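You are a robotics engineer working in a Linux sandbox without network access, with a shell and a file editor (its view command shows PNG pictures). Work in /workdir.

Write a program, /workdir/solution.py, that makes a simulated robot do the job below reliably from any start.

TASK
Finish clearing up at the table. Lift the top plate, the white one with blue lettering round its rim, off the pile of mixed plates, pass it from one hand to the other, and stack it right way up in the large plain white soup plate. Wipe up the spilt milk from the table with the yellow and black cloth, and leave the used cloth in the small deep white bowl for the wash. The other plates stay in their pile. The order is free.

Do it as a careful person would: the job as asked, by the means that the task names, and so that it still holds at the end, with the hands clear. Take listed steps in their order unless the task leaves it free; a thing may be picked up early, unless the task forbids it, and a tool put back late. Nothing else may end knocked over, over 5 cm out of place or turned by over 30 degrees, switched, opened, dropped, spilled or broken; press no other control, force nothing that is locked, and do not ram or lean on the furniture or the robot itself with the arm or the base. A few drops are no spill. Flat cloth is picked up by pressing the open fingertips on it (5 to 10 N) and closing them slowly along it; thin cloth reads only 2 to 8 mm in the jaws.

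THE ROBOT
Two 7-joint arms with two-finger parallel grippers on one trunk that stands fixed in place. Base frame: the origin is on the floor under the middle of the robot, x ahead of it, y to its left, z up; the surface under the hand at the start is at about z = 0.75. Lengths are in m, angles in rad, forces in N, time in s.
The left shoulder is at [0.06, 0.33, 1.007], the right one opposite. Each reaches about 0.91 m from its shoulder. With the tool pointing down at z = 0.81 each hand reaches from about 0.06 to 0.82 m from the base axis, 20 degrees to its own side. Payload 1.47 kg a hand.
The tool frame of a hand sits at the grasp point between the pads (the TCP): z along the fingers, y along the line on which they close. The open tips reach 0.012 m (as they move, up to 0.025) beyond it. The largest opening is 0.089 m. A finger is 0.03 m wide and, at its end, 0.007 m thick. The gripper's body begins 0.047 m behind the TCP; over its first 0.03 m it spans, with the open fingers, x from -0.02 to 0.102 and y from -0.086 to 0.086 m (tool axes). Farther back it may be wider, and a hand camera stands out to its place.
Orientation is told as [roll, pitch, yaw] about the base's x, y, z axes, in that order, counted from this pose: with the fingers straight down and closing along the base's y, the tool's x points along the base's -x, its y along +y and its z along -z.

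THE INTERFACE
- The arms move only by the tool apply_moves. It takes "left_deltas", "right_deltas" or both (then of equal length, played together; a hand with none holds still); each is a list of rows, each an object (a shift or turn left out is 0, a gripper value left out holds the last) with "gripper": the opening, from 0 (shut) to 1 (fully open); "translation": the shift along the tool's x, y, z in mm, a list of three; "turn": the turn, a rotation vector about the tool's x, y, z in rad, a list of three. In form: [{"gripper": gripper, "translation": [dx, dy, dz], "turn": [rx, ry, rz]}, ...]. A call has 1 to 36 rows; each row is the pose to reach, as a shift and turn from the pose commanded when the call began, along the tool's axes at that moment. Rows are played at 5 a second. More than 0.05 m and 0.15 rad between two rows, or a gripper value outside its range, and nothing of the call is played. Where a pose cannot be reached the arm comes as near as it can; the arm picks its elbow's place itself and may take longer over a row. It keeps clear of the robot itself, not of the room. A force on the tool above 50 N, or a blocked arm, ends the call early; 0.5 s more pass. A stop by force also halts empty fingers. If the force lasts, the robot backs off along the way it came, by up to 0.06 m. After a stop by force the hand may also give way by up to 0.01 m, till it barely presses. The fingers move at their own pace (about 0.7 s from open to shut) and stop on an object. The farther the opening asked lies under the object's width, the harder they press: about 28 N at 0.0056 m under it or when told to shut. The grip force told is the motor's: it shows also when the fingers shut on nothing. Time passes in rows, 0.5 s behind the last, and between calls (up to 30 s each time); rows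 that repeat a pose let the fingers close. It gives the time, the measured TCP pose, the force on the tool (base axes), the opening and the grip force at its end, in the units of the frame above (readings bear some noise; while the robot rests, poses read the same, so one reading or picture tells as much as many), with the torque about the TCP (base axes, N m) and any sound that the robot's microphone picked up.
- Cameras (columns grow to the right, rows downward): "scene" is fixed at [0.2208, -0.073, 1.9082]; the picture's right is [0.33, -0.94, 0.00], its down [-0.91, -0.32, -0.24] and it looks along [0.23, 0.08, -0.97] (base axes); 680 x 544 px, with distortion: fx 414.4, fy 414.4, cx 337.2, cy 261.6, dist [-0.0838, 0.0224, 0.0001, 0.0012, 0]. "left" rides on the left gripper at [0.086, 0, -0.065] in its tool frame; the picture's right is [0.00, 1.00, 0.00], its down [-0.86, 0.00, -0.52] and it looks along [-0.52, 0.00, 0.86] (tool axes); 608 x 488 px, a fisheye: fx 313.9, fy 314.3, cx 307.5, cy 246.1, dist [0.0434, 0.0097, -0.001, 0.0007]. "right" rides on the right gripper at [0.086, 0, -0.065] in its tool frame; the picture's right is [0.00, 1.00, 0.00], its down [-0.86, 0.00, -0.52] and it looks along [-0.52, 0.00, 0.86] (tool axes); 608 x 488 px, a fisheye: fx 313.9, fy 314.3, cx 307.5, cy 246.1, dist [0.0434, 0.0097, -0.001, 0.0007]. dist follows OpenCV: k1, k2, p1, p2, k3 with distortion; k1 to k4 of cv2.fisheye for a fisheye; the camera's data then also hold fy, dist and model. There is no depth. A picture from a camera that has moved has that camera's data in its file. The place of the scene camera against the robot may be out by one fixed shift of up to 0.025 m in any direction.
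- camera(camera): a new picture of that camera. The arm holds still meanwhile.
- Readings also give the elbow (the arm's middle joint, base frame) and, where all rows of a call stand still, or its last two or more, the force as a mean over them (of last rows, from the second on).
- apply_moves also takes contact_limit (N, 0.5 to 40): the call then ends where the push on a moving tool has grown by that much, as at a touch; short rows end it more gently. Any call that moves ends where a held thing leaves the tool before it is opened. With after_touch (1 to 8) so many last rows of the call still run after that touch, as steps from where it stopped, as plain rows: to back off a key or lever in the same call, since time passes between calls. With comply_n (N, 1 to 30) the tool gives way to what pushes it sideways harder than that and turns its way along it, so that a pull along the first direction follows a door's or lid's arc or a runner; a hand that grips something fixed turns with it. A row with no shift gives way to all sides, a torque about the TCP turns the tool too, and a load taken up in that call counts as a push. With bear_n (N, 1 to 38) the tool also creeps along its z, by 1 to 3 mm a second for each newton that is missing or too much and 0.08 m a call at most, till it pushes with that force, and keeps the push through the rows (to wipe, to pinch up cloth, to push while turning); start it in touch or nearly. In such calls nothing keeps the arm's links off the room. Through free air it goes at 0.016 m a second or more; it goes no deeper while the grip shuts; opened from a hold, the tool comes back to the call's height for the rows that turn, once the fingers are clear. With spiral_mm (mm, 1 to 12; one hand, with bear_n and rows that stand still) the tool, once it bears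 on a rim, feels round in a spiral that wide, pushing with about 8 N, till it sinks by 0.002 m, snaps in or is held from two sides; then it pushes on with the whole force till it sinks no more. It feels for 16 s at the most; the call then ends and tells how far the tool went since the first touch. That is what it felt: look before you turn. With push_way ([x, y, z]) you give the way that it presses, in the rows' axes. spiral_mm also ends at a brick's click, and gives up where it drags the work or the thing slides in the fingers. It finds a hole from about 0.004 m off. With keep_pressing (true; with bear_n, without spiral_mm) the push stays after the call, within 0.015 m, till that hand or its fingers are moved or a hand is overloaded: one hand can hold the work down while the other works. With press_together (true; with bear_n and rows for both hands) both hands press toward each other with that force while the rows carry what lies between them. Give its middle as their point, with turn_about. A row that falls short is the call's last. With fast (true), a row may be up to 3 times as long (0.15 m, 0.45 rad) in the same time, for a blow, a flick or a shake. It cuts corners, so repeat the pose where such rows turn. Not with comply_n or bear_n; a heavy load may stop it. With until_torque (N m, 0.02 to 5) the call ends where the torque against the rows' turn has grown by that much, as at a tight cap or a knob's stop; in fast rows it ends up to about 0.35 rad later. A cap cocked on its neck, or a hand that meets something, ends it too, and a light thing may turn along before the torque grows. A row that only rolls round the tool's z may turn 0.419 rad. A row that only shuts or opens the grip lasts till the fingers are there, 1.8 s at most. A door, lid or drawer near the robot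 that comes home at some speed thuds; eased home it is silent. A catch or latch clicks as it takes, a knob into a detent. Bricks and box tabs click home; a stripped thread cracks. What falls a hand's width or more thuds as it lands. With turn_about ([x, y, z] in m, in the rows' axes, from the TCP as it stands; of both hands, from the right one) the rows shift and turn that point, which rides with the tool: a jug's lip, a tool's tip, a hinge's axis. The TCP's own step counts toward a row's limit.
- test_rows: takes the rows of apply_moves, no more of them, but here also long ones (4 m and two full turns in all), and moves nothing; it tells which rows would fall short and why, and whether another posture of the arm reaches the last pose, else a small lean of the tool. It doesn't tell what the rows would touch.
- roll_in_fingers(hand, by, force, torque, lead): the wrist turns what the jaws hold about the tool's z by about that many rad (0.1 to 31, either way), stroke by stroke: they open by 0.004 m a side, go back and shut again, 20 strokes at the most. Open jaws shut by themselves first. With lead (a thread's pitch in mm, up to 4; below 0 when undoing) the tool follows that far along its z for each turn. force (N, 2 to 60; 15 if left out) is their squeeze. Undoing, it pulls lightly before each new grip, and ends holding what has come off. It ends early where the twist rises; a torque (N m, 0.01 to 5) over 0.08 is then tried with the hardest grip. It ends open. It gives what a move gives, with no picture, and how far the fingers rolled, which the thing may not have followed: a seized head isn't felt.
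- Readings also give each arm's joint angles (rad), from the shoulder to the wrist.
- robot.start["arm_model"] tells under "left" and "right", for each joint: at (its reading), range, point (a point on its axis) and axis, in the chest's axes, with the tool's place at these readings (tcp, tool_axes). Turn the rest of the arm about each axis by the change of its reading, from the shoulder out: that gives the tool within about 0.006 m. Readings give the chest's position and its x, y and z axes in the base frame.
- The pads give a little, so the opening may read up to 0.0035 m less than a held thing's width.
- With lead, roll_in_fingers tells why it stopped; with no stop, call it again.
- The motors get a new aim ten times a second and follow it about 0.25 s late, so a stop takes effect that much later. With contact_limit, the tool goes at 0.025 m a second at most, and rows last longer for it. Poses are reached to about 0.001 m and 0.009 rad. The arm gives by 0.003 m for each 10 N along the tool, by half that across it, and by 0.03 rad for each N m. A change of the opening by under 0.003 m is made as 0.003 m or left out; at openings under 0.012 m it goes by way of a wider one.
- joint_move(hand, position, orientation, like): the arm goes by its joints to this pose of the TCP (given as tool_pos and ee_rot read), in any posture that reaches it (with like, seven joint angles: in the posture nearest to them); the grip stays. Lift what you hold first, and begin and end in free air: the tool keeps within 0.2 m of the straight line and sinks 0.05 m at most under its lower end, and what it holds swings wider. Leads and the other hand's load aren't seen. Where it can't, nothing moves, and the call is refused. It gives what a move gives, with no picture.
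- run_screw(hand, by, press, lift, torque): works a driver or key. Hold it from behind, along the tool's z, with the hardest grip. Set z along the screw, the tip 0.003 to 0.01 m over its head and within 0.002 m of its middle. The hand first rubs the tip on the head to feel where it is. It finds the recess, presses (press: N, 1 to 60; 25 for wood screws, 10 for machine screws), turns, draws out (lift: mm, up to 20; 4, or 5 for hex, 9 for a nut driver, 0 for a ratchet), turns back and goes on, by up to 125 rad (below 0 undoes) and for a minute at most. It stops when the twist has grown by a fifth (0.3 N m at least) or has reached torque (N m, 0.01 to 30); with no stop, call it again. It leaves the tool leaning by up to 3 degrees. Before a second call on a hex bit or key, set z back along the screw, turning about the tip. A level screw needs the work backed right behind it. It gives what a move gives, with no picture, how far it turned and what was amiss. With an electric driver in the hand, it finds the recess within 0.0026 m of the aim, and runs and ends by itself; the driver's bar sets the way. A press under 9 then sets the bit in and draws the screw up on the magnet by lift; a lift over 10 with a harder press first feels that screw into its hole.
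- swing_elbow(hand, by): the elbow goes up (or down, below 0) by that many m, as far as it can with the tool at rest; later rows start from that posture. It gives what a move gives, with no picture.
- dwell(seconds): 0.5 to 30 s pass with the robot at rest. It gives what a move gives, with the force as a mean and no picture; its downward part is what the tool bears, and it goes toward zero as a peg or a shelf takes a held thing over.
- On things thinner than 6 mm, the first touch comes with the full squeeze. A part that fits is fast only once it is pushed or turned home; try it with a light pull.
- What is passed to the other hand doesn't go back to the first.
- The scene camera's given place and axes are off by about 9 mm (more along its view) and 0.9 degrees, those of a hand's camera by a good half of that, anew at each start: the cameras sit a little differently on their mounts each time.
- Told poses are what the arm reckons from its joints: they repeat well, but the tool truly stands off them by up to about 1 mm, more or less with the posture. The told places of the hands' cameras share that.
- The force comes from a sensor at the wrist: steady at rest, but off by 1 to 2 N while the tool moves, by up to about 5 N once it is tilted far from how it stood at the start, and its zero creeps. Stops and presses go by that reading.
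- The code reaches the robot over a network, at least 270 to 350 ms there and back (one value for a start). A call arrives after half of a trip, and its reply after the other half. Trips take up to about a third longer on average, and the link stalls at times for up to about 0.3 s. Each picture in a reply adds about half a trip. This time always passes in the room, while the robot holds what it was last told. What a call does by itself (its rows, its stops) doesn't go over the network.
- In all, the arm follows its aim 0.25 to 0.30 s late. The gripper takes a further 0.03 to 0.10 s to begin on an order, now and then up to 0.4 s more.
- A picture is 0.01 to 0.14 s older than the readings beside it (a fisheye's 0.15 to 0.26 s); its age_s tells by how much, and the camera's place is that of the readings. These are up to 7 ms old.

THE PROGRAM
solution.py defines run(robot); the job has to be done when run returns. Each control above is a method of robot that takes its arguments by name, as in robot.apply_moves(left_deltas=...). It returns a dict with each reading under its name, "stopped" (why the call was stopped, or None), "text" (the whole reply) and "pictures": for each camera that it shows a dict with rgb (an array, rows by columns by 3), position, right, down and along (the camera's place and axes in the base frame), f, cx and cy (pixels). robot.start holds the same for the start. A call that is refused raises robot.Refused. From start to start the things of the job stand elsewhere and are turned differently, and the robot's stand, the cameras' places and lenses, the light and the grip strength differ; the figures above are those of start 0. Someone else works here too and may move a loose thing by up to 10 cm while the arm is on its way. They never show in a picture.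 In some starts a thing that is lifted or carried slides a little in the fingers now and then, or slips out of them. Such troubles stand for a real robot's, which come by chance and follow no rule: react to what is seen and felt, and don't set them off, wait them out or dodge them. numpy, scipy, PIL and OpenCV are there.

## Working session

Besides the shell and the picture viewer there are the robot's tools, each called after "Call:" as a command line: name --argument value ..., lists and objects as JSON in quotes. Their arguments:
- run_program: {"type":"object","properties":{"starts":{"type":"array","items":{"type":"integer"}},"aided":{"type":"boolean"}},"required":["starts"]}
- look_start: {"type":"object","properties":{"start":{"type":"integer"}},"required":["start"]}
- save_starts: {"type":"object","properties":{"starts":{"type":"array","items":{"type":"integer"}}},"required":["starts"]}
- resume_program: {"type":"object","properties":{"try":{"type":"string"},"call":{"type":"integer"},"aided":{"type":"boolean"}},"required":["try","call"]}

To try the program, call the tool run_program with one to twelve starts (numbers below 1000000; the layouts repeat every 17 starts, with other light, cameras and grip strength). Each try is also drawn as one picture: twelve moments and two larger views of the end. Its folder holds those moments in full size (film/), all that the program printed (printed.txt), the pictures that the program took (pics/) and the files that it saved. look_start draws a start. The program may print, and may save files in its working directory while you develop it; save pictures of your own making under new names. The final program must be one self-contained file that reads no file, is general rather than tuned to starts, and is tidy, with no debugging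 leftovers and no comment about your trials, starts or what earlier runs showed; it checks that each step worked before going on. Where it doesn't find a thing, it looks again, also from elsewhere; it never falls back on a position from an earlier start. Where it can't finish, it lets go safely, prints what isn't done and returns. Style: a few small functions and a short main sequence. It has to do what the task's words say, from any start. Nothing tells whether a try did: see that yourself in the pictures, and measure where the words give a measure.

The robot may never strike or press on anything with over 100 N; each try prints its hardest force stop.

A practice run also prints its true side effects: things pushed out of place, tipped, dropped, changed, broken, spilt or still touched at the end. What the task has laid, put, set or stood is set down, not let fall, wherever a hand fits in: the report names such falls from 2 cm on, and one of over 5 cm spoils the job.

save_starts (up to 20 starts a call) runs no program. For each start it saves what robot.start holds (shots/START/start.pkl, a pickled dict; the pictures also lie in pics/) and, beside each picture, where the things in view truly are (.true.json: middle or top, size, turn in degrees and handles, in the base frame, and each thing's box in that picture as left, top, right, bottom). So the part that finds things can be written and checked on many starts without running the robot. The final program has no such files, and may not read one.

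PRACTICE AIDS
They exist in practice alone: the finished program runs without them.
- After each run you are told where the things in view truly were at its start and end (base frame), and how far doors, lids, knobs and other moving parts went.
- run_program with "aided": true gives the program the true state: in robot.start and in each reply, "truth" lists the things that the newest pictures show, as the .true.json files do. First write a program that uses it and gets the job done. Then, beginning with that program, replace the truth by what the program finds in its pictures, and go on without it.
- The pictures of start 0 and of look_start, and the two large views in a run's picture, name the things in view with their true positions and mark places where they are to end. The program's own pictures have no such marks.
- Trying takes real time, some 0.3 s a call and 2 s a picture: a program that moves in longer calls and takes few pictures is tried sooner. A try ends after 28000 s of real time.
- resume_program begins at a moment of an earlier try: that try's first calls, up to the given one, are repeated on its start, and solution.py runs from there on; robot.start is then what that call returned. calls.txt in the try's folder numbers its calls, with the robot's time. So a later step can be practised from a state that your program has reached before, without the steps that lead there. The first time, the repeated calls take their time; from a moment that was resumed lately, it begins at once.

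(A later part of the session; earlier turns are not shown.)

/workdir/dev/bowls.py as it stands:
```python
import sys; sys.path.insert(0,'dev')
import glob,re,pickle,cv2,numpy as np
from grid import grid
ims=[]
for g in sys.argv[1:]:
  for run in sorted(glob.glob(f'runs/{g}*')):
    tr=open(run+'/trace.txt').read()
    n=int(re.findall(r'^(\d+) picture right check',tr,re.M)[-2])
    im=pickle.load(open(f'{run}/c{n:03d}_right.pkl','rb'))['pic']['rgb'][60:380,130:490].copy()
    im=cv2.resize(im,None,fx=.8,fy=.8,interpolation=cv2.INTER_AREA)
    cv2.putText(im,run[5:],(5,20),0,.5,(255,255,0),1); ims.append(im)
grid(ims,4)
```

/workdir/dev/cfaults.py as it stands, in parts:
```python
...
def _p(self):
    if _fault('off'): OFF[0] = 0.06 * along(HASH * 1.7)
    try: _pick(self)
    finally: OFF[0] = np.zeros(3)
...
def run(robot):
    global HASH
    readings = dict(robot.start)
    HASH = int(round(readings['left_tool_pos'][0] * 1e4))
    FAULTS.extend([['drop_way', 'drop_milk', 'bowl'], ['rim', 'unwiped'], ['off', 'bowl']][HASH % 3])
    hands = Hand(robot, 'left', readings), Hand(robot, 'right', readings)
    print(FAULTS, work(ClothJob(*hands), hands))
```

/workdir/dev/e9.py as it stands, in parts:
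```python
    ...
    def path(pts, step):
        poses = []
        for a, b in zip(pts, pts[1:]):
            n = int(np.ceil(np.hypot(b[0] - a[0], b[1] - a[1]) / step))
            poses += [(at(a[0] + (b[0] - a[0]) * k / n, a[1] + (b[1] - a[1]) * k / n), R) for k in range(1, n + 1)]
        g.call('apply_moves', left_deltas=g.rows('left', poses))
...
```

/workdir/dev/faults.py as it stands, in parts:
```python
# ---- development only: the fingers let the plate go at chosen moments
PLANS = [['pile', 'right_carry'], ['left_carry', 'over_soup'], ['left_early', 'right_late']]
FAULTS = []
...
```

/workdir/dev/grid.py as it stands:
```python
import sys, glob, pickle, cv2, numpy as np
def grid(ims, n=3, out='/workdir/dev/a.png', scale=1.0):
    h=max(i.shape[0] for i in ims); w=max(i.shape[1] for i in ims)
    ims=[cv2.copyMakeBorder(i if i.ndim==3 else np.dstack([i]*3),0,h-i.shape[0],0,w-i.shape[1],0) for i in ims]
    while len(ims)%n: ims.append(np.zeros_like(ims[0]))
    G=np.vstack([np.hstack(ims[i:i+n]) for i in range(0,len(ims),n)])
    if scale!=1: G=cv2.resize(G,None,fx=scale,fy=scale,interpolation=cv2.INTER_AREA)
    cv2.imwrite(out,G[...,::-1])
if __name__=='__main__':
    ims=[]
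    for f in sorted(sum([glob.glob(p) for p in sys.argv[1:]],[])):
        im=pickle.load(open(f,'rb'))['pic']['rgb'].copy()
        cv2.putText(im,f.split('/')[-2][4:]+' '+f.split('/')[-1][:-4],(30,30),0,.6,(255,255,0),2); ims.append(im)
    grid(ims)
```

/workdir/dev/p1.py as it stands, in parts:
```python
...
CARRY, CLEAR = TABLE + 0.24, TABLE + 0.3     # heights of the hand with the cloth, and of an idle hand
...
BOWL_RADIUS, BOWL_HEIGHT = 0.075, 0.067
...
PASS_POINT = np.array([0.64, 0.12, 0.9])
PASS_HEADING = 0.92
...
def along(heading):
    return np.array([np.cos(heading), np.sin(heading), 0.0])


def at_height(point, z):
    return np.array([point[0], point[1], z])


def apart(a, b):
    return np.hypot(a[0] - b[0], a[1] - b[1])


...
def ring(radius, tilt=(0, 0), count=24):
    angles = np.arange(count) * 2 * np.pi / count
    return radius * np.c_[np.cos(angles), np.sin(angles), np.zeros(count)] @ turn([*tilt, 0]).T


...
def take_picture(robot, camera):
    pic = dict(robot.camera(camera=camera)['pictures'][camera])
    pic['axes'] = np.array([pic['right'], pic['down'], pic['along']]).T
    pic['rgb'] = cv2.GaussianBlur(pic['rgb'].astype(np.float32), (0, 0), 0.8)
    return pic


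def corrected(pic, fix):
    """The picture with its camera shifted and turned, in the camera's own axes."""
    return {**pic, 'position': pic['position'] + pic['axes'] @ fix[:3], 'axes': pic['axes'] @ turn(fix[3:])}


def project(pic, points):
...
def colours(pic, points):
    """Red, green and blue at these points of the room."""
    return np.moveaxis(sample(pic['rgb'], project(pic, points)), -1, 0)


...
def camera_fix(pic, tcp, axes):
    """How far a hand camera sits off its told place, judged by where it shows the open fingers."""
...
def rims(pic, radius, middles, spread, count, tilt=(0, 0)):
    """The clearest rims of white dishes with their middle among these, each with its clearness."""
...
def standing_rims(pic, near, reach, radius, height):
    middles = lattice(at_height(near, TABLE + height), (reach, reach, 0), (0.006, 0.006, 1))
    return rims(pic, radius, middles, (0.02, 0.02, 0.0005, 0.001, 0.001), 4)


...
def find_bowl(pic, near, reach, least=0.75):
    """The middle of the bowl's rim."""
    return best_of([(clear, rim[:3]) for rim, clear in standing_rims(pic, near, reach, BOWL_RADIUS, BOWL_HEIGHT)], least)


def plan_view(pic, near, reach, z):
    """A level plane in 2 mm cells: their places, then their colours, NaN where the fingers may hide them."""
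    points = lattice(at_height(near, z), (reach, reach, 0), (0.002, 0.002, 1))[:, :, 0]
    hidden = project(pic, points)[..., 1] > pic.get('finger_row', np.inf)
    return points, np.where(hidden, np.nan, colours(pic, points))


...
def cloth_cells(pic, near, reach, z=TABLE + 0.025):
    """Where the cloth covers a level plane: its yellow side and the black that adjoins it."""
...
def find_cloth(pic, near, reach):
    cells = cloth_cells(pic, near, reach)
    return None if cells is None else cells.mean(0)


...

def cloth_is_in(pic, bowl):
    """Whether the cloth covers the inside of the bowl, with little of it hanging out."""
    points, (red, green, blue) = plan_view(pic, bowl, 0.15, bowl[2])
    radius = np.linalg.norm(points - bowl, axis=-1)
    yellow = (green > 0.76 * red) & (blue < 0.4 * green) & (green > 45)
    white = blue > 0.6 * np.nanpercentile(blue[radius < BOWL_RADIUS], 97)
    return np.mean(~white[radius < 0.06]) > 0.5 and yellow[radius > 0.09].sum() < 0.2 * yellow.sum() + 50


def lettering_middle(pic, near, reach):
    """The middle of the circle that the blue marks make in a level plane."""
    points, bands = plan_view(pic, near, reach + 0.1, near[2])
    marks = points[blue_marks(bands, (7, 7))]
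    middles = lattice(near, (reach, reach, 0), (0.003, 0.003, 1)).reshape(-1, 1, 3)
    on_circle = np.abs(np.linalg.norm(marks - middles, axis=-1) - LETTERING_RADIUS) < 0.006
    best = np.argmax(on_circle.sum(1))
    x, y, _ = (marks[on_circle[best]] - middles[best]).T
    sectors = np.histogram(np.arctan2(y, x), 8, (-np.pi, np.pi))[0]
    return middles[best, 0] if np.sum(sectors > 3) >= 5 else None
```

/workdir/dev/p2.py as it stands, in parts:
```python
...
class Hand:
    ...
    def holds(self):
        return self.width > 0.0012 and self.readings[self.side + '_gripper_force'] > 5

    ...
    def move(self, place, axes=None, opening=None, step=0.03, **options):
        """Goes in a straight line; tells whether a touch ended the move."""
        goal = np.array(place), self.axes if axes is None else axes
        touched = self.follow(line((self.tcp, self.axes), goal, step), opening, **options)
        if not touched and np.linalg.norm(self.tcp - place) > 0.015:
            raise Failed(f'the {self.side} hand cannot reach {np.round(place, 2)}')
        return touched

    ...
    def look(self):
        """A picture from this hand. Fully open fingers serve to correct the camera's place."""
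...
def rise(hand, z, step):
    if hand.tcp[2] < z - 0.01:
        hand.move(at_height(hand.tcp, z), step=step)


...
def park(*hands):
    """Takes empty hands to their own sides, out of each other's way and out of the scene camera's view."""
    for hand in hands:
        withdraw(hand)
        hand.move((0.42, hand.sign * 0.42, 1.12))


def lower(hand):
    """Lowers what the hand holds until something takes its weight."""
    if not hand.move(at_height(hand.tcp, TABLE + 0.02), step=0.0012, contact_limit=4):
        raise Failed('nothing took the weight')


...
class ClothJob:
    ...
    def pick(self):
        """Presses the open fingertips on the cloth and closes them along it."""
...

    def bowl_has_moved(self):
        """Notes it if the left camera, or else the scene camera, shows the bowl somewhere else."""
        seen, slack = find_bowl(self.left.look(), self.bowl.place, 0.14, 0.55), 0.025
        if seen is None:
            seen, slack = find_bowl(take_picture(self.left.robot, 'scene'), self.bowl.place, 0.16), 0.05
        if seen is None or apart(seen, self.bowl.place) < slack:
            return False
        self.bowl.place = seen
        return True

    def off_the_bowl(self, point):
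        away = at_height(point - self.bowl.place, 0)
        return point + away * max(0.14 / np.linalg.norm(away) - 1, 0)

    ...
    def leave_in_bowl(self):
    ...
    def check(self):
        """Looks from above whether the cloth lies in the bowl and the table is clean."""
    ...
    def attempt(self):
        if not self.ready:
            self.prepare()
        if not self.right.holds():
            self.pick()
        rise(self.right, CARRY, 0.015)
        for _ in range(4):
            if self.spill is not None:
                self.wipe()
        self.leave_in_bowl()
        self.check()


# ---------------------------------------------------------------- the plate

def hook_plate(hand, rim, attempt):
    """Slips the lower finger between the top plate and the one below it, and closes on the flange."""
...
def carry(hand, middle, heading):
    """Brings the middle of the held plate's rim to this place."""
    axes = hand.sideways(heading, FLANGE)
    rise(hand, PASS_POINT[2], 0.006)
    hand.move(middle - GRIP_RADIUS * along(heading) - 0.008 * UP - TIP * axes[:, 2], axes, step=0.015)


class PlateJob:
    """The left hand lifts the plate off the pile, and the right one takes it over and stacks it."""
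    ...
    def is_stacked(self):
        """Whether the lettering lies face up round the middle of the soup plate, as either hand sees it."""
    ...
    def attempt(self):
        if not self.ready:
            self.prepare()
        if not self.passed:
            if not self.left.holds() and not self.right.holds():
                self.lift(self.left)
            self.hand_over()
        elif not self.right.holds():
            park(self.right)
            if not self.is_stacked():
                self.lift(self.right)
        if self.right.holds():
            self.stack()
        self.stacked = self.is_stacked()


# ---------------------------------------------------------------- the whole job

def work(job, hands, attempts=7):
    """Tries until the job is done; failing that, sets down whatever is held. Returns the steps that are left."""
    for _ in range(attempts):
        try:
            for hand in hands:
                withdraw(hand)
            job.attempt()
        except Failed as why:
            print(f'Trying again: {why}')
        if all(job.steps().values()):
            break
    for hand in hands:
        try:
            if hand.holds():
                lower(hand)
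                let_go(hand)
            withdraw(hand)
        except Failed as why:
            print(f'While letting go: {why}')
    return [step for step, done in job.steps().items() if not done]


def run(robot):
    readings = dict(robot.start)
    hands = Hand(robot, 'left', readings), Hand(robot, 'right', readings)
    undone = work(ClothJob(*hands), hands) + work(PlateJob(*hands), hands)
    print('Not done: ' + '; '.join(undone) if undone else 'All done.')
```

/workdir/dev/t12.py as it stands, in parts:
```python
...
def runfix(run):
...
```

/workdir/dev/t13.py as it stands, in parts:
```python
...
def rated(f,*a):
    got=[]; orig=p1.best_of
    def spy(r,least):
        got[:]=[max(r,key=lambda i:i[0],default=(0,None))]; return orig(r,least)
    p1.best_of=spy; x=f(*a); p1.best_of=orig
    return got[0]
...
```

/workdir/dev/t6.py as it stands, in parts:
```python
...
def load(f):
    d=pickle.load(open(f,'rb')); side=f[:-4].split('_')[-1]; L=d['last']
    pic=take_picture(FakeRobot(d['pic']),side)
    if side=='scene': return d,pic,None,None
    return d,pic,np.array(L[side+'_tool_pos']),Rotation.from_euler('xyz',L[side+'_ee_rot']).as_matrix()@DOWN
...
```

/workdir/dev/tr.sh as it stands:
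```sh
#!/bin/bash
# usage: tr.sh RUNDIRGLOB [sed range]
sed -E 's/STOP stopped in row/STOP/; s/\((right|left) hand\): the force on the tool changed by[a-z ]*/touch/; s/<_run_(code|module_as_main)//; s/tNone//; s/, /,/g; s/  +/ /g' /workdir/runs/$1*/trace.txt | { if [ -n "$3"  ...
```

View /workdir/dev/a.png

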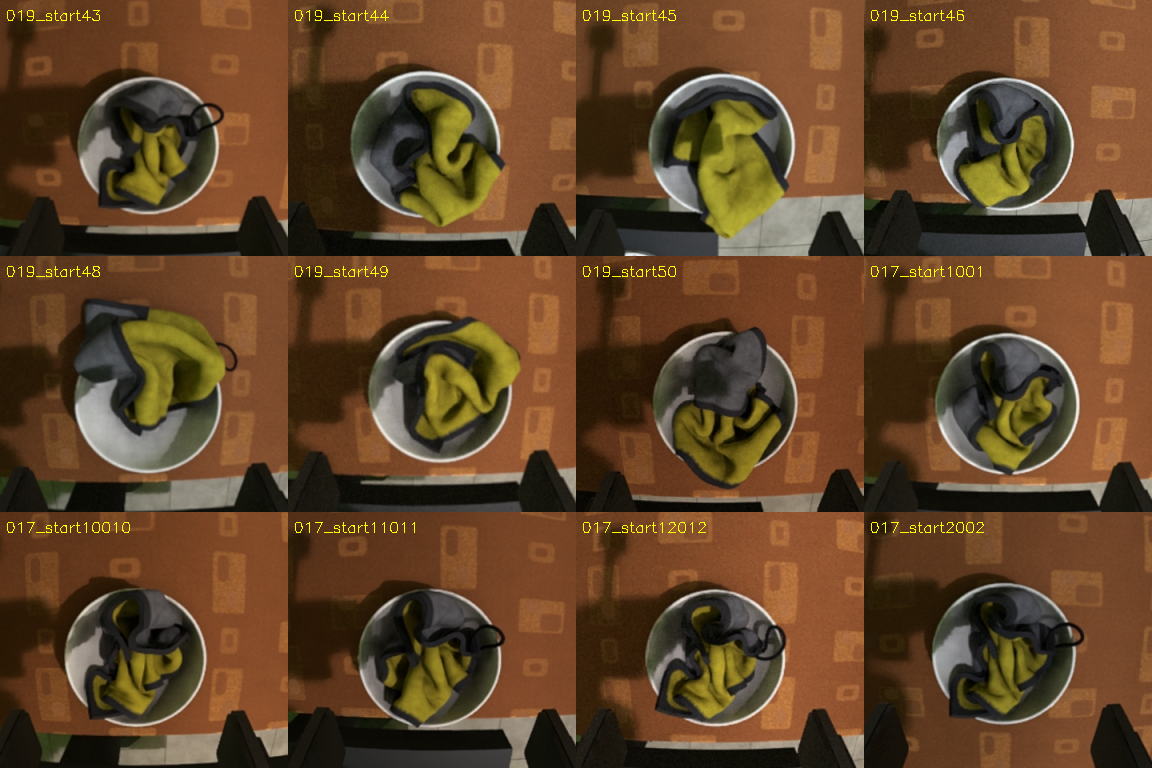

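```bash
cd /workdir && cat > dev/t14.py <<'E'
import sys; sys.path.insert(0,'dev')
from t13 import *
def job(run):
    fx=runfix(run); tr=open(run+'/trace.txt').read(); o='%-14s'%run[5:]
    for n,val in re.findall(r'^(\d+) picture right check\S*\n(?: +camera_fix.*\n)? +find_bowl -> (.*)',tr,re.M):
        d,pic,p,R=load(f'{run}/c{int(n):03d}_right.pkl'); pic=corrected(pic,fx['right']); old=np.array(eval(val))
        pic['finger_row']=project(pic,p+[R@[.0165,0,.012]])[0,1]
        r,x=rated(find_bowl,pic,old,.14); c=find_cloth(pic,old,.2)
        points,(red,green,blue)=plan_view(pic,old,.15,old[2]); rad=np.linalg.norm(points-old,axis=-1)
        yellow=(green>.76*red)&(blue<.4*green)&(green>45)
        o+=' clear %.2f off %d yout %d/%d'%(r,apart(c,old)*1000 if c is not None else -1,yellow[rad>.078].sum(),yellow.sum())
    return o+'  w '+' '.join(re.findall(r'grip<pick.* w=([0-9.]+)',tr))
if __name__=='__main__':
    runs=sum([sorted(glob.glob(f'runs/{g}*')) for g in sys.argv[1:]],[])
    print('\n'.join(Pool(2).map(job,runs)))
E
python dev/t14.py 015 017 019
```

```text
015_start20    clear 0.89 off 4 yout 0/926  w 0.0179
015_start27    clear 1.00 off 1 yout 0/963  w 0.0159
015_start30    clear 0.95 off 4 yout 0/827  w 0.0183
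015_start31    clear 0.94 off 9 yout 0/851  w 0.018
015_start32    clear 1.00 off 3 yout 0/835  w 0.0181
015_start33    clear 0.93 off 3 yout 0/955  w 0.0173
015_start34    clear 0.95 off 5 yout 0/906  w 0.018
015_start35    clear 0.92 off 10 yout 0/853  w 0.0192
017_start1001  clear 0.98 off 4 yout 0/872  w 0.0167
017_start10010 clear 0.96 off 5 yout 0/777  w 0.0184
017_start11011 clear 0.90 off 1 yout 0/897  w 0.0184
017_start12012 clear 0.91 off 4 yout 0/932  w 0.0183
017_start2002  clear 0.93 off 5 yout 0/690  w 0.0184
017_start3003  clear 0.89 off 1 yout 0/760  w 0.0175
017_start4004  clear 0.97 off 5 yout 0/831  w 0.018
017_start5005  clear 0.93 off 3 yout 0/925  w 0.0173
017_start6006  clear 0.97 off 1 yout 0/849  w 0.0175
017_start7007  clear 0.95 off 7 yout 0/746  w 0.0185
017_start8008  clear 0.97 off 4 yout 0/799  w 0.0165
017_start9009  clear 0.93 off 8 yout 0/909  w 0.0183
019_start43    clear 0.96 off 3 yout 0/821 clear 0.95 off 2 yout 0/860  w 0.0182 0.0205
019_start44    clear 0.78 off 8 yout 32/1475  w 0.0181 0.0107
019_start45    clear 0.79 off 15 yout 36/2051  w 0.0189 0.0077
019_start46    clear 0.90 off 0 yout 0/912 clear 0.99 off 4 yout 0/1043  w 0.0187 0.0205
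019_start48    clear 0.62 off 29 yout 421/1683  w 0.0093
019_start49    clear 0.82 off 12 yout 148/1732  w 0.0088
019_start50    clear 0.85 off 11 yout 0/1299  w 0.0167 0.0143
```

```bash
cd /workdir && python - <<'E'
s=open('dev/p1.py').read()
old=s[s.index("def cloth_is_in"):s.index("def lettering_middle")]
new='''def cloth_is_in(pic, bowl):
    """Whether the cloth covers the inside of the bowl, with little of it lying over the rim."""
    points, (red, green, blue) = plan_view(pic, bowl, 0.15, bowl[2])
    radius = np.linalg.norm(points - bowl, axis=-1)
    yellow = (green > 0.76 * red) & (blue < 0.4 * green) & (green > 45)
    white = blue > 0.6 * np.nanpercentile(blue[radius < BOWL_RADIUS], 97)
    rim_shows = find_bowl(pic, bowl, 0.012, 0.68) is not None
    hangs_out = yellow[radius > BOWL_RADIUS + 0.003].sum() > 0.06 * yellow.sum() + 20
    return rim_shows and not hangs_out and np.mean(~white[radius < 0.06]) > 0.5


'''
open('dev/p1.py','w').write(s.replace(old,new))
s=open('dev/cfaults.py').read()
s=s.replace("FAULTS.extend([['drop_way', 'drop_milk', 'bowl'], ['rim', 'unwiped'], ['off', 'bowl']][HASH % 3])","FAULTS.extend(['off'])")
s=s.replace("0.06 * along(HASH * 1.7)","0.065 * along(HASH * 1.7)")
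open('dev/cfaults.py','w').write(s)
E
cat dev/p1.py dev/p2.py dev/dbg.py dev/cfaults.py > solution.py
```

```text
(no output)
```

Call:
run_program --starts '[48,49,43,44,45,46]' --aided true

```text
start 48: the program ran to its end; ended at 154 s after 62 calls; force stops 0; side effects: none; picture: runs/020_start48/film.png
truly, at the start (base frame, m): lettered plate middle [0.882, 0.337, 0.821], turned -90.0 degrees; large soup plate middle [0.89, -0.09, 0.769], turned 160.0 degrees; microfibre cloth middle [0.715, -0.187, 0.768], its own corners [[0.606, -0.154, 0.755], [0.715, -0.19, 0.753], [0.763, -0.227, 0.753], [0.717, -0.19, 0.791]], 31% lying open; cereal bowl middle [0.402, -0.143, 0.784], turned -93.0 degrees; hanging loop middle [0.754, -0.255, 0.753]
truly, at the end (base frame, m): lettered plate middle [0.882, 0.337, 0.821], turned -90.0 degrees; large soup plate middle [0.89, -0.09, 0.769], turned 160.0 degrees; microfibre cloth middle [0.41, -0.151, 0.791], its own corners [[0.345, -0.179, 0.816], [0.366, -0.174, 0.776], [0.47, -0.193, 0.809], [0.45, -0.175, 0.816]], 18% lying open; cereal bowl middle [0.402, -0.143, 0.784], turned -93.0 degrees; hanging loop middle [0.466, -0.195, 0.791]
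truly, parts that move: room door turns from 0 (shut) to 85 (open) degrees: 0 at the start, 0 to 0 on the way, 0 at the end
FAULT off
[] []

start 49: the program ran to its end; ended at 98 s after 39 calls; force stops 0; side effects: none; picture: runs/020_start49/film.png
truly, at the start (base frame, m): lettered plate middle [0.832, 0.387, 0.821], turned -90.0 degrees; large soup plate middle [0.84, -0.04, 0.769], turned 160.0 degrees; microfibre cloth middle [0.665, -0.137, 0.768], its own corners [[0.556, -0.104, 0.755], [0.665, -0.14, 0.753], [0.713, -0.177, 0.753], [0.667, -0.14, 0.791]], 31% lying open; cereal bowl middle [0.356, -0.308, 0.784], turned -115.0 degrees; hanging loop middle [0.704, -0.205, 0.753]
truly, at the end (base frame, m): lettered plate middle [0.832, 0.387, 0.821], turned -90.0 degrees; large soup plate middle [0.84, -0.04, 0.769], turned 160.0 degrees; microfibre cloth middle [0.393, -0.302, 0.791], its own corners [[0.296, -0.299, 0.797], [0.331, -0.347, 0.774], [0.425, -0.242, 0.752], [0.451, -0.359, 0.793]], 26% lying open; cereal bowl middle [0.356, -0.308, 0.784], turned -115.0 degrees
truly, parts that move: room door turns from 0 (shut) to 85 (open) degrees: 0 at the start, 0 to 0 on the way, 0 at the end
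FAULT off
[] []

start 43: the program ran to its end; ended at 144 s after 62 calls; force stops 0; side effects: none; picture: runs/020_start43/film.png
truly, at the start (base frame, m): lettered plate middle [0.832, 0.337, 0.821], turned -90.0 degrees; large soup plate middle [0.84, -0.09, 0.769], turned 160.0 degrees; microfibre cloth middle [0.665, -0.187, 0.768], its own corners [[0.556, -0.154, 0.755], [0.665, -0.19, 0.753], [0.713, -0.227, 0.753], [0.667, -0.19, 0.791]], 31% lying open; cereal bowl middle [0.358, -0.274, 0.784], turned -175.0 degrees; hanging loop middle [0.704, -0.255, 0.753]
truly, at the end (base frame, m): lettered plate middle [0.832, 0.337, 0.821], turned -90.0 degrees; large soup plate middle [0.84, -0.09, 0.769], turned 160.0 degrees; microfibre cloth middle [0.365, -0.282, 0.791], its own corners [[0.299, -0.269, 0.794], [0.334, -0.307, 0.768], [0.438, -0.249, 0.816], [0.413, -0.252, 0.822]], 18% lying open; cereal bowl middle [0.358, -0.276, 0.784], turned -175.0 degrees; hanging loop middle [0.442, -0.253, 0.797]
truly, parts that move: room door turns from 0 (shut) to 85 (open) degrees: 0 at the start, 0 to 0 on the way, 0 at the end
FAULT off
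[] []

start 44: the program ran to its end; ended at 157 s after 64 calls; force stops 0; side effects: none; picture: runs/020_start44/film.png
truly, at the start (base frame, m): lettered plate middle [0.832, 0.437, 0.821], turned -90.0 degrees; large soup plate middle [0.84, 0.01, 0.769], turned 160.0 degrees; microfibre cloth middle [0.665, -0.087, 0.768], its own corners [[0.556, -0.054, 0.755], [0.665, -0.09, 0.753], [0.713, -0.127, 0.753], [0.667, -0.09, 0.791]], 31% lying open; cereal bowl middle [0.364, -0.315, 0.784], turned 86.0 degrees; hanging loop middle [0.704, -0.155, 0.753]
truly, at the end (base frame, m): lettered plate middle [0.832, 0.437, 0.821], turned -90.0 degrees; large soup plate middle [0.84, 0.01, 0.769], turned 160.0 degrees; microfibre cloth middle [0.376, -0.306, 0.794], its own corners [[0.309, -0.329, 0.787], [0.39, -0.309, 0.798], [0.417, -0.315, 0.781], [0.377, -0.276, 0.769]], 19% lying open; cereal bowl middle [0.364, -0.315, 0.784], turned 86.0 degrees
truly, parts that move: room door turns from 0 (shut) to 85 (open) degrees: 0 at the start, 0 to 0 on the way, 0 at the end
FAULT off
[] []

start 45: the program ran to its end; ended at 238 s after 91 calls; force stops 0; side effects: none; picture: runs/020_start45/film.png
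truly, at the start (base frame, m): lettered plate middle [0.832, 0.237, 0.821], turned -90.0 degrees; large soup plate middle [0.84, -0.19, 0.769], turned 160.0 degrees; microfibre cloth middle [0.665, -0.287, 0.768], its own corners [[0.556, -0.254, 0.755], [0.665, -0.29, 0.753], [0.713, -0.327, 0.753], [0.667, -0.29, 0.791]], 31% lying open; cereal bowl middle [0.31, -0.465, 0.784], turned -173.0 degrees; hanging loop middle [0.704, -0.355, 0.753]
truly, at the end (base frame, m): lettered plate middle [0.832, 0.237, 0.821], turned -90.0 degrees; large soup plate middle [0.84, -0.19, 0.769], turned 160.0 degrees; microfibre cloth middle [0.315, -0.464, 0.792], its own corners [[0.264, -0.425, 0.794], [0.323, -0.474, 0.792], [0.333, -0.481, 0.769], [0.339, -0.452, 0.76]], 17% lying open; cereal bowl middle [0.31, -0.464, 0.784], turned -174.0 degrees
truly, parts that move: room door turns from 0 (shut) to 85 (open) degrees: 0 at the start, 0 to 0 on the way, 0 at the end
FAULT off
[] []

start 46: the program ran to its end; ended at 200 s after 75 calls; force stops 0; side effects: cloth is still touched; picture: runs/020_start46/film.png
truly, at the start (base frame, m): lettered plate middle [0.832, 0.237, 0.821], turned -90.0 degrees; large soup plate middle [0.84, -0.19, 0.769], turned 160.0 degrees; microfibre cloth middle [0.665, -0.287, 0.768], its own corners [[0.556, -0.254, 0.755], [0.665, -0.29, 0.753], [0.713, -0.327, 0.753], [0.667, -0.29, 0.791]], 31% lying open; cereal bowl middle [0.322, -0.329, 0.784], turned -54.0 degrees; hanging loop middle [0.704, -0.355, 0.753]
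truly, at the end (base frame, m): lettered plate middle [0.832, 0.237, 0.821], turned -90.0 degrees; large soup plate middle [0.835, -0.178, 0.769], turned 176.0 degrees; microfibre cloth middle [0.165, -0.241, 0.761], its own corners [[0.172, -0.188, 0.757], [0.143, -0.237, 0.742], [0.19, -0.257, 0.644], [0.145, -0.277, 0.783]], 16% lying open; cereal bowl middle [0.322, -0.329, 0.784], turned -53.0 degrees
truly, parts that move: room door turns from 0 (shut) to 85 (open) degrees: 0 at the start, 0 to 0 on the way, 0 at the end
FAULT off
Trying again: the bowl has moved
Trying again: the bowl has moved
Trying again: the bowl has moved
Trying again: the bowl has moved
Trying again: the bowl has moved
Trying again: the bowl has moved
While letting go: the right hand cannot reach [ 0.18 -0.25  0.77]
[] ['leaving the cloth in the bowl']
```

```bash
cd /workdir && dev/tr.sh 020_start46 '/FAULT/,$' 'lette|flowe' | grep -vE 'park|withdraw|camera_fix|from_side|view_from' | cut -c1-140 | sed -n '5,52p'; python dev/bowls.py 020_start4[34589]; cp dev/a.png dev/b.png
```

```text
14 picture right pick<_p
 find_cloth -> [0.6705,-0.2836,0.775]
15 26.4 _mv<pick r p=[0.7312,-0.2647,0.8214] F=[0.0,0.1,-0.1] w=0.0887 g=0.1  micro[0.665,-0.287,0.768]
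16 28.8 _mv<pick r p=[0.7309,-0.2651,0.8] F=[0.1,0.1,-0.2] w=0.0887 g=0.2 STOP 8 touch[0.832,0.237,0.821]t0 micro[0.665,-0.287,0.767]
17 39.9 grip<pick r p=[0.7318,-0.2666,0.7831] F=[-1.2,-0.8,6.3] w=0.0115 g=17.9  micro[0.667,-0.286,0.767]
18 43.6 _mv<rise r p=[0.7307,-0.2656,0.9857] F=[-0.2,0.2,-0.4] w=0.0112 g=17.3  micro[0.702,-0.263,0.891]
19 picture left bowl_has_moved<wipe
 find_bowl -> [0.318,-0.3353,0.8173]
20 48.4 _mv<wipe r p=[0.4939,-0.1288,0.9904] F=[-0.3,0.2,-0.1] w=0.0112 g=16.8  micro[0.47,-0.129,0.894]
21 52.1 _mv<wipe r p=[0.4932,-0.1278,0.8297] F=[-0.1,0.2,-0.1] w=0.0112 g=17.6  micro[0.464,-0.123,0.78]
22 55.0 _mv<wipe r p=[0.4941,-0.1285,0.7988] F=[0.1,-0.2,3.2] w=0.0112 g=16.8 STOP 11 touch[0.832,0.237,0.821]t0 micro[0.465,-0.124,0.77]
23 61.5 wipe<_w r p=[0.4788,-0.1841,0.7812] F=[-4.6,1.6,7.9] w=0.0112 g=16.8  micro[0.439,-0.198,0.769]
24 68.0 wipe<_w r p=[0.4841,-0.1267,0.7813] F=[0.0,4.2,6.8] w=0.0112 g=17.0  micro[0.451,-0.162,0.766]
25 71.7 _mv<rise r p=[0.4846,-0.1304,0.9865] F=[0.1,0.1,-0.3] w=0.0112 g=17.1  micro[0.462,-0.133,0.89]
26 picture left wipe<_w
 milk_cells -> None
27 75.7 _mv<leave_in_bowl r p=[0.3227,-0.3283,0.9901] F=[0.0,0.2,-0.4] w=0.0112 g=17.2  micro[0.31,-0.3,0.899]
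28 picture left bowl_has_moved<leave_in_bowl
 find_bowl -> None
29 picture scene bowl_has_moved<leave_in_bowl
 find_bowl -> [0.3292,-0.3444,0.817]
30 78.2 _mv<leave_in_bowl r p=[0.3225,-0.3285,0.9399] F=[-0.2,0.1,-0.2] w=0.0112 g=17.0  micro[0.304,-0.299,0.856]
31 picture left bowl_has_moved<leave_in_bowl
 find_bowl -> [0.1839,-0.4773,0.817]
32 80.5 _mv<rise r p=[0.3224,-0.3288,0.99] F=[-0.1,0.2,-0.5] w=0.0112 g=17.1  micro[0.307,-0.301,0.899]
33 83.7 _mv<leave_in_bowl r p=[0.1845,-0.4771,0.9904] F=[-0.1,0.2,-0.3] w=0.0112 g=16.7  micro[0.158,-0.455,0.895]
34 picture left bowl_has_moved<leave_in_bowl
 find_bowl -> [0.3209,-0.3363,0.8172]
35 87.1 _mv<leave_in_bowl r p=[0.3207,-0.3358,0.9901] F=[-0.2,0.0,-0.5] w=0.0112 g=17.7  micro[0.289,-0.346,0.897]
36 picture left bowl_has_moved<leave_in_bowl
 find_bowl -> [0.3212,-0.3367,0.8171]
37 89.1 _mv<leave_in_bowl r p=[0.3211,-0.3368,0.9395] F=[-0.1,0.1,0.0] w=0.0112 g=17.0  micro[0.285,-0.345,0.854]
38 picture left bowl_has_moved<leave_in_bowl
 find_bowl -> [0.1841,-0.2524,0.8169]
39 91.3 _mv<rise r p=[0.3207,-0.3369,0.9905] F=[-0.1,0.1,-0.5] w=0.0112 g=17.1  micro[0.288,-0.346,0.897]
40 94.0 _mv<leave_in_bowl r p=[0.1841,-0.2524,0.9905] F=[-0.1,0.1,-0.5] w=0.0112 g=17.2  micro[0.161,-0.249,0.893]
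41 picture left bowl_has_moved<leave_in_bowl
 find_bowl -> [0.3188,-0.3346,0.8173]
42 97.0 _mv<leave_in_bowl r p=[0.3189,-0.335,0.9897] F=[-0.3,-0.1,-0.6] w=0.0112 g=17.4  micro[0.277,-0.323,0.897]
43 picture left bowl_has_moved<leave_in_bowl
 find_bowl -> [0.3265,-0.3402,0.8171]
44 99.1 _mv<leave_in_bowl r p=[0.3194,-0.335,0.9398] F=[-0.3,0.0,-0.5] w=0.0112 g=16.9  micro[0.274,-0.321,0.854]
45 picture left bowl_has_moved<leave_in_bowl
 find_bowl -> [0.3213,-0.3374,0.8171]
46 106.2 _mv<leave_in_bowl r p=[0.3188,-0.334,0.7989] F=[-0.1,0.1,0.9] w=0.0112 g=17.3  micro[0.275,-0.321,0.794]
47 107.9 grip<leave_in_bowl r p=[0.3187,-0.3341,0.799] F=[0.0,0.1,0.2] w=0.0505 g=0.0  micro[0.276,-0.32,0.794]
48 111.6 _mv<rise r p=[0.3195,-0.3345,0.9898] F=[0.0,0.2,0.0] w=0.0505 g=0.0  micro[0.278,-0.321,0.794]
50 picture right check
```

View /workdir/dev/b.png

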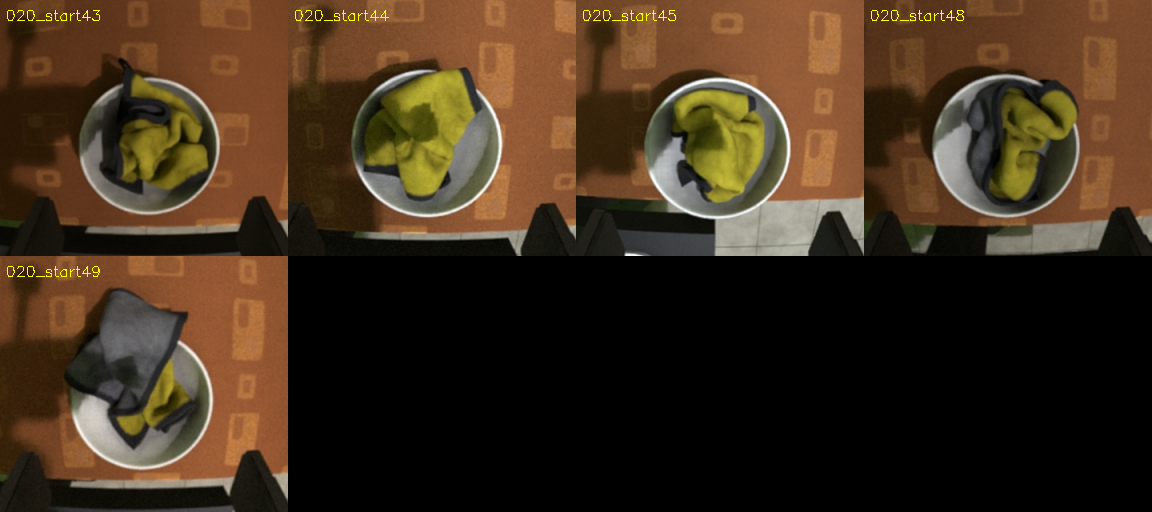

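```bash
cd /workdir && cat > dev/t15.py <<'E'
import sys; sys.path.insert(0,'dev')
from t13 import *
def job(run):
    fx=runfix(run); tr=open(run+'/trace.txt').read(); o='%-12s'%run[5:].replace('start','')
    B=np.array(eval(re.findall(r'find_bowl -> (.*)',tr)[1]))
    true=[];false=[]
    for n in re.findall(r'^(\d+) picture left (?:look_at_bowl|bowl_has)',tr,re.M):
        d,pic,p,R=load(f'{run}/c{int(n):03d}_left.pkl'); pic=corrected(pic,fx['left'])
        f=standing_rims(pic,B,.14,BOWL_RADIUS,BOWL_HEIGHT)
        true.append(max([q for x,q in f if apart(x,B)<.025],default=0)); false.append(max([(q,apart(x,B)) for x,q in f if apart(x,B)>=.025],default=(0,0)))
    o+=' true '+' '.join('%d'%(100*t) for t in true[:7])+' min %d'%(100*min(true))+' false %.2f@%.2f'%max(false)+' |'
    for n in re.findall(r'^(\d+) picture right check\S*\n(?: +camera_fix.*\n)? +find_bowl',tr,re.M):
        d,pic,p,R=load(f'{run}/c{int(n):03d}_right.pkl'); pic=corrected(pic,fx['right'])
        pic['finger_row']=project(pic,p+[R@[.0165,0,.012]])[0,1]
        r,x=rated(find_bowl,pic,B,.14); c=cloth_cells(pic,B,.18,B[2])
        T=[t for t in d['truth'] or [] if t['name'].startswith('micro')]
        o+=' %d/%d%%'%(100*r,100*np.mean(np.linalg.norm(c-B,axis=1)>.08) if c is not None else -1)+('(%d)'%(1000*apart(T[0]['centre'],B)) if T else '')
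    return o
if __name__=='__main__':
    runs=sum([sorted(glob.glob(f'runs/{g}*')) for g in sys.argv[1:]],[])
    print('\n'.join(Pool(2).map(job,runs)))
E
python dev/t15.py 015 017 019 020
```

```text
015_20       true 100 100 91 min 91 false 0.57@0.04 | 89/0%(3)
015_27       true 100 100 90 min 90 false 0.49@0.05 | 100/0%(1)
015_30       true 100 100 93 min 93 false 0.72@0.03 | 95/0%(2)
015_31       true 100 100 90 min 90 false 0.00@0.00 | 94/0%(0)
015_32       true 100 100 94 min 94 false 0.66@0.18 | 100/0%(2)
015_33       true 100 100 100 min 100 false 0.00@0.00 | 93/0%(4)
015_34       true 100 100 100 min 100 false 0.49@0.08 | 94/0%(1)
015_35       true 99 100 91 min 91 false 0.00@0.00 | 91/0%(1)
017_1001     true 67 73 82 min 67 false 0.38@0.09 | 98/0%
017_10010    true 100 100 100 min 100 false 0.00@0.00 | 95/0%
017_11011    true 92 90 85 min 85 false 0.53@0.17 | 90/0%
017_12012    true 100 100 95 min 95 false 0.29@0.09 | 91/0%
017_2002     true 96 98 93 min 93 false 0.00@0.00 | 93/0%
017_3003     true 100 98 91 min 91 false 0.57@0.12 | 89/0%
017_4004     true 100 100 91 min 91 false 0.42@0.18 | 96/0%
017_5005     true 99 100 97 min 97 false 0.56@0.16 | 92/0%
017_6006     true 100 100 93 min 93 false 0.00@0.00 | 97/0%
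017_7007     true 100 100 90 min 90 false 0.00@0.00 | 95/0%
017_8008     true 100 100 98 min 98 false 0.00@0.00 | 97/0%
017_9009     true 97 99 95 min 95 false 0.00@0.00 | 93/0%
019_43       true 100 100 100 100 100 100 99 min 99 false 0.63@0.22 | 95/0% 95/0%
019_44       true 99 90 89 71 min 71 false 0.62@0.16 | 77/0%
019_45       true 96 74 99 74 min 74 false 0.55@0.15 | 79/0%
019_46       true 81 83 80 83 87 87 77 min 77 false 0.71@0.21 | 90/0% 99/0%
019_48       true 100 98 75 58 min 58 false 0.45@0.04 | 62/21%
019_49       true 100 99 80 52 min 52 false 0.52@0.07 | 81/3%
019_50       true 100 100 95 79 min 79 false 0.00@0.00 | 85/0%
020_43       true 100 77 59 83 59 min 59 false 0.65@0.04 | 87/5%(21) 97/0%(8)
020_44       true 100 64 59 91 72 min 59 false 0.56@0.17 | 71/23%(49) 95/0%(14)
020_45       true 98 64 71 96 91 67 98 min 64 false 0.70@0.03 | 66/24%(42) 85/6%(13) 100/0%(2)
020_46       true 85 0 0 88 76 58 91 min 0 false 0.69@0.14 | 65/1%(45)
020_48       true 100 81 64 86 77 min 64 false 0.47@0.13 | 74/18%(38) 90/1%(10)
020_49       true 100 85 67 min 67 false 0.53@0.15 | 75/16%(35)
```

```bash
cd /workdir && python - <<'E'
s=open('dev/p1.py').read()
old=s[s.index("def cloth_is_in"):s.index("def lettering_middle")]
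new='''def cloth_is_in(pic, bowl):
    """Whether the cloth covers the inside of the bowl, with little of it lying over the rim."""
    points, (_, _, blue) = plan_view(pic, bowl, 0.06, bowl[2])
    inside = blue[np.linalg.norm(points - bowl, axis=-1) < 0.06]
    white = np.nanpercentile(colours(pic, bowl + ring(BOWL_RADIUS - 0.002))[2], 80)
    cells = cloth_cells(pic, bowl, 0.18, bowl[2])
    overhang = 0 if cells is None else np.mean(np.linalg.norm(cells - bowl, axis=1) > BOWL_RADIUS + 0.005)
    return np.mean(inside < 0.6 * white) > 0.5 and overhang < 0.1 and find_bowl(pic, bowl, 0.012, 0.72) is not None


'''
s=s.replace(old,new)
s=s.replace('''    return rims(pic, radius, middles, (0.02, 0.02, 0.0005, 0.001, 0.001), 4)
''','''    found = rims(pic, radius, middles, (0.02, 0.02, 0.0005, 0.001, 0.001), 5)
    return [(rim, clear) for rim, clear in found if apart(rim, near) < reach + 0.01]
''')
open('dev/p1.py','w').write(s)
s=open('dev/p2.py').read()
old=s[s.index("    def bowl_has_moved"):s.index("    def off_the_bowl")]
new='''    def bowl_has_moved(self):
        """Notes it if the left camera, or else the scene camera, clearly shows the bowl somewhere else."""
        pic, place = self.left.look(), self.bowl.place
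        seen, slack = find_bowl(pic, place, 0.12, 0.8), 0.025
        if seen is None and find_bowl(pic, place, 0.015, 0.5) is None:
            seen, slack = find_bowl(take_picture(self.left.robot, 'scene'), place, 0.14, 0.8), 0.05
        if seen is None or apart(seen, place) < slack:
            return False
        self.bowl.place = seen
        return True

'''
s=s.replace(old,new)
s=s.replace('''        self.leave_in_bowl()
        self.check()
''','''        self.leave_in_bowl()
        self.check()

    def bring_to_free_spot(self, hand):
        rise(hand, CARRY, 0.015)
        hand.move(at_height(self.milk.place, CARRY))
''')
s=s.replace('''        self.stacked = self.is_stacked()
''','''        self.stacked = self.is_stacked()

    def bring_to_free_spot(self, hand):
        park(self.right if hand is self.left else self.left)
        carry(hand, PASS_POINT, -hand.sign * PASS_HEADING)
''')
s=s.replace('''            if hand.holds():
                lower(hand)
''','''            if hand.holds():
                job.bring_to_free_spot(hand)
                lower(hand)
''')
open('dev/p2.py','w').write(s)
E
cat > dev/t16.py <<'E'
import sys; sys.path.insert(0,'dev')
from t13 import *
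def job(run):
    fx=runfix(run); tr=open(run+'/trace.txt').read(); o='%-12s'%run[5:].replace('start','')
    B=np.array(eval(re.findall(r'find_bowl -> (.*)',tr)[1]))
    for n,w in re.findall(r'^(\d+) picture right (check|seek<prepare)\S*\n(?: +camera_fix.*\n)? +find_bowl',tr,re.M):
        d,pic,p,R=load(f'{run}/c{int(n):03d}_right.pkl'); pic=corrected(pic,fx['right'])
        pic['finger_row']=project(pic,p+[R@[.0165,0,.012]])[0,1]
        b=find_bowl(pic,B,.14,.4)
        points, (_, _, blue) = plan_view(pic, b, 0.06, b[2])
        inside = blue[np.linalg.norm(points - b, axis=-1) < 0.06]
        white = np.nanpercentile(colours(pic, b + ring(BOWL_RADIUS - 0.002))[2], 80)
        o+=' %s%s%.2f'%(w[0],'Y' if cloth_is_in(pic,b) else 'n',np.mean(inside<.6*white))
    return o
if __name__=='__main__':
    runs=sum([sorted(glob.glob(f'runs/{g}*')) for g in sys.argv[1:]],[])
    r=Pool(2).map(job,runs)
    for i in range(0,len(r),3): print(' | '.join('%-40s'%x for x in r[i:i+3]))
E
python dev/t16.py 015 017 019 020
```

```text
015_20       sn0.00 cY0.92               | 015_27       sn0.01 cY0.92               | 015_30       sn0.08 cY0.90              
015_31       sn0.11 cY0.94               | 015_32       sn0.14 cY0.89               | 015_33       sn0.05 cY0.94              
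015_34       sn0.04 cY0.97               | 015_35       sn0.01 cY0.94               | 017_1001     sn0.04 cY1.00              
017_10010    sn0.14 cY0.92               | 017_11011    sn0.09 cY0.95               | 017_12012    sn0.12 cY0.95              
017_2002     sn0.11 cY0.86               | 017_3003     sn0.11 cY0.91               | 017_4004     sn0.09 cY0.94              
017_5005     sn0.05 cY0.97               | 017_6006     sn0.10 cY0.89               | 017_7007     sn0.22 cY0.92              
017_8008     sn0.00 cY0.90               | 017_9009     sn0.18 cY0.96               | 019_43       sn0.08 cY0.91 cY0.90       
019_44       sn0.03 cY0.99               | 019_45       sn0.05 cY0.97               | 019_46       sn0.08 cY0.91 cY0.91       
019_48       sn0.11 cn0.70               | 019_49       sn0.10 cY0.92               | 019_50       sn0.11 cY0.99              
020_43       sn0.09 cY0.89 cY0.95        | 020_44       sn0.03 cn0.56 cY1.00        | 020_45       sn0.05 cn0.62 cY0.89 cY0.93
020_46       sn0.08 cn0.87               | 020_48       sn0.11 cn0.75 cY0.88        | 020_49       sn0.11 cn0.84              
```

```bash
cd /workdir && python - <<'E'
s=open('dev/faults.py').read()
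s=s.replace("PLANS = [['pile', 'right_carry'], ['left_carry', 'over_soup'], ['left_early', 'right_late']]","PLANS = [['soup', 'soup_late'], ['left_carry', 'soup', 'soup_late'], ['left_early', 'soup', 'soup_late']]")
s=s.replace("def run(robot):\n    readings = dict(robot.start)\n","""_hover = PlateJob.hover
def _h(self):
    if FAULTS[:1] == ['soup']:
        print('FAULT', FAULTS.pop(0), file=_log); self.soup.place = self.soup.place + 0.095 * along(HASH * 1.3)
    _hover(self)
    if FAULTS[:1] == ['soup_late']:
        print('FAULT', FAULTS.pop(0), file=_log); self.soup.place = self.soup.place + (0.03 + HASH % 5 * 0.012) * along(HASH * 2.1)
PlateJob.hover = _h
def run(robot):
    global HASH
    readings = dict(robot.start)
    HASH = int(round(readings['left_tool_pos'][0] * 1e4))
""")
open('dev/faults.py','w').write(s)
E
cat dev/p1.py dev/p2.py dev/dbg.py dev/faults.py > solution.py
```

```text
(no output)
```

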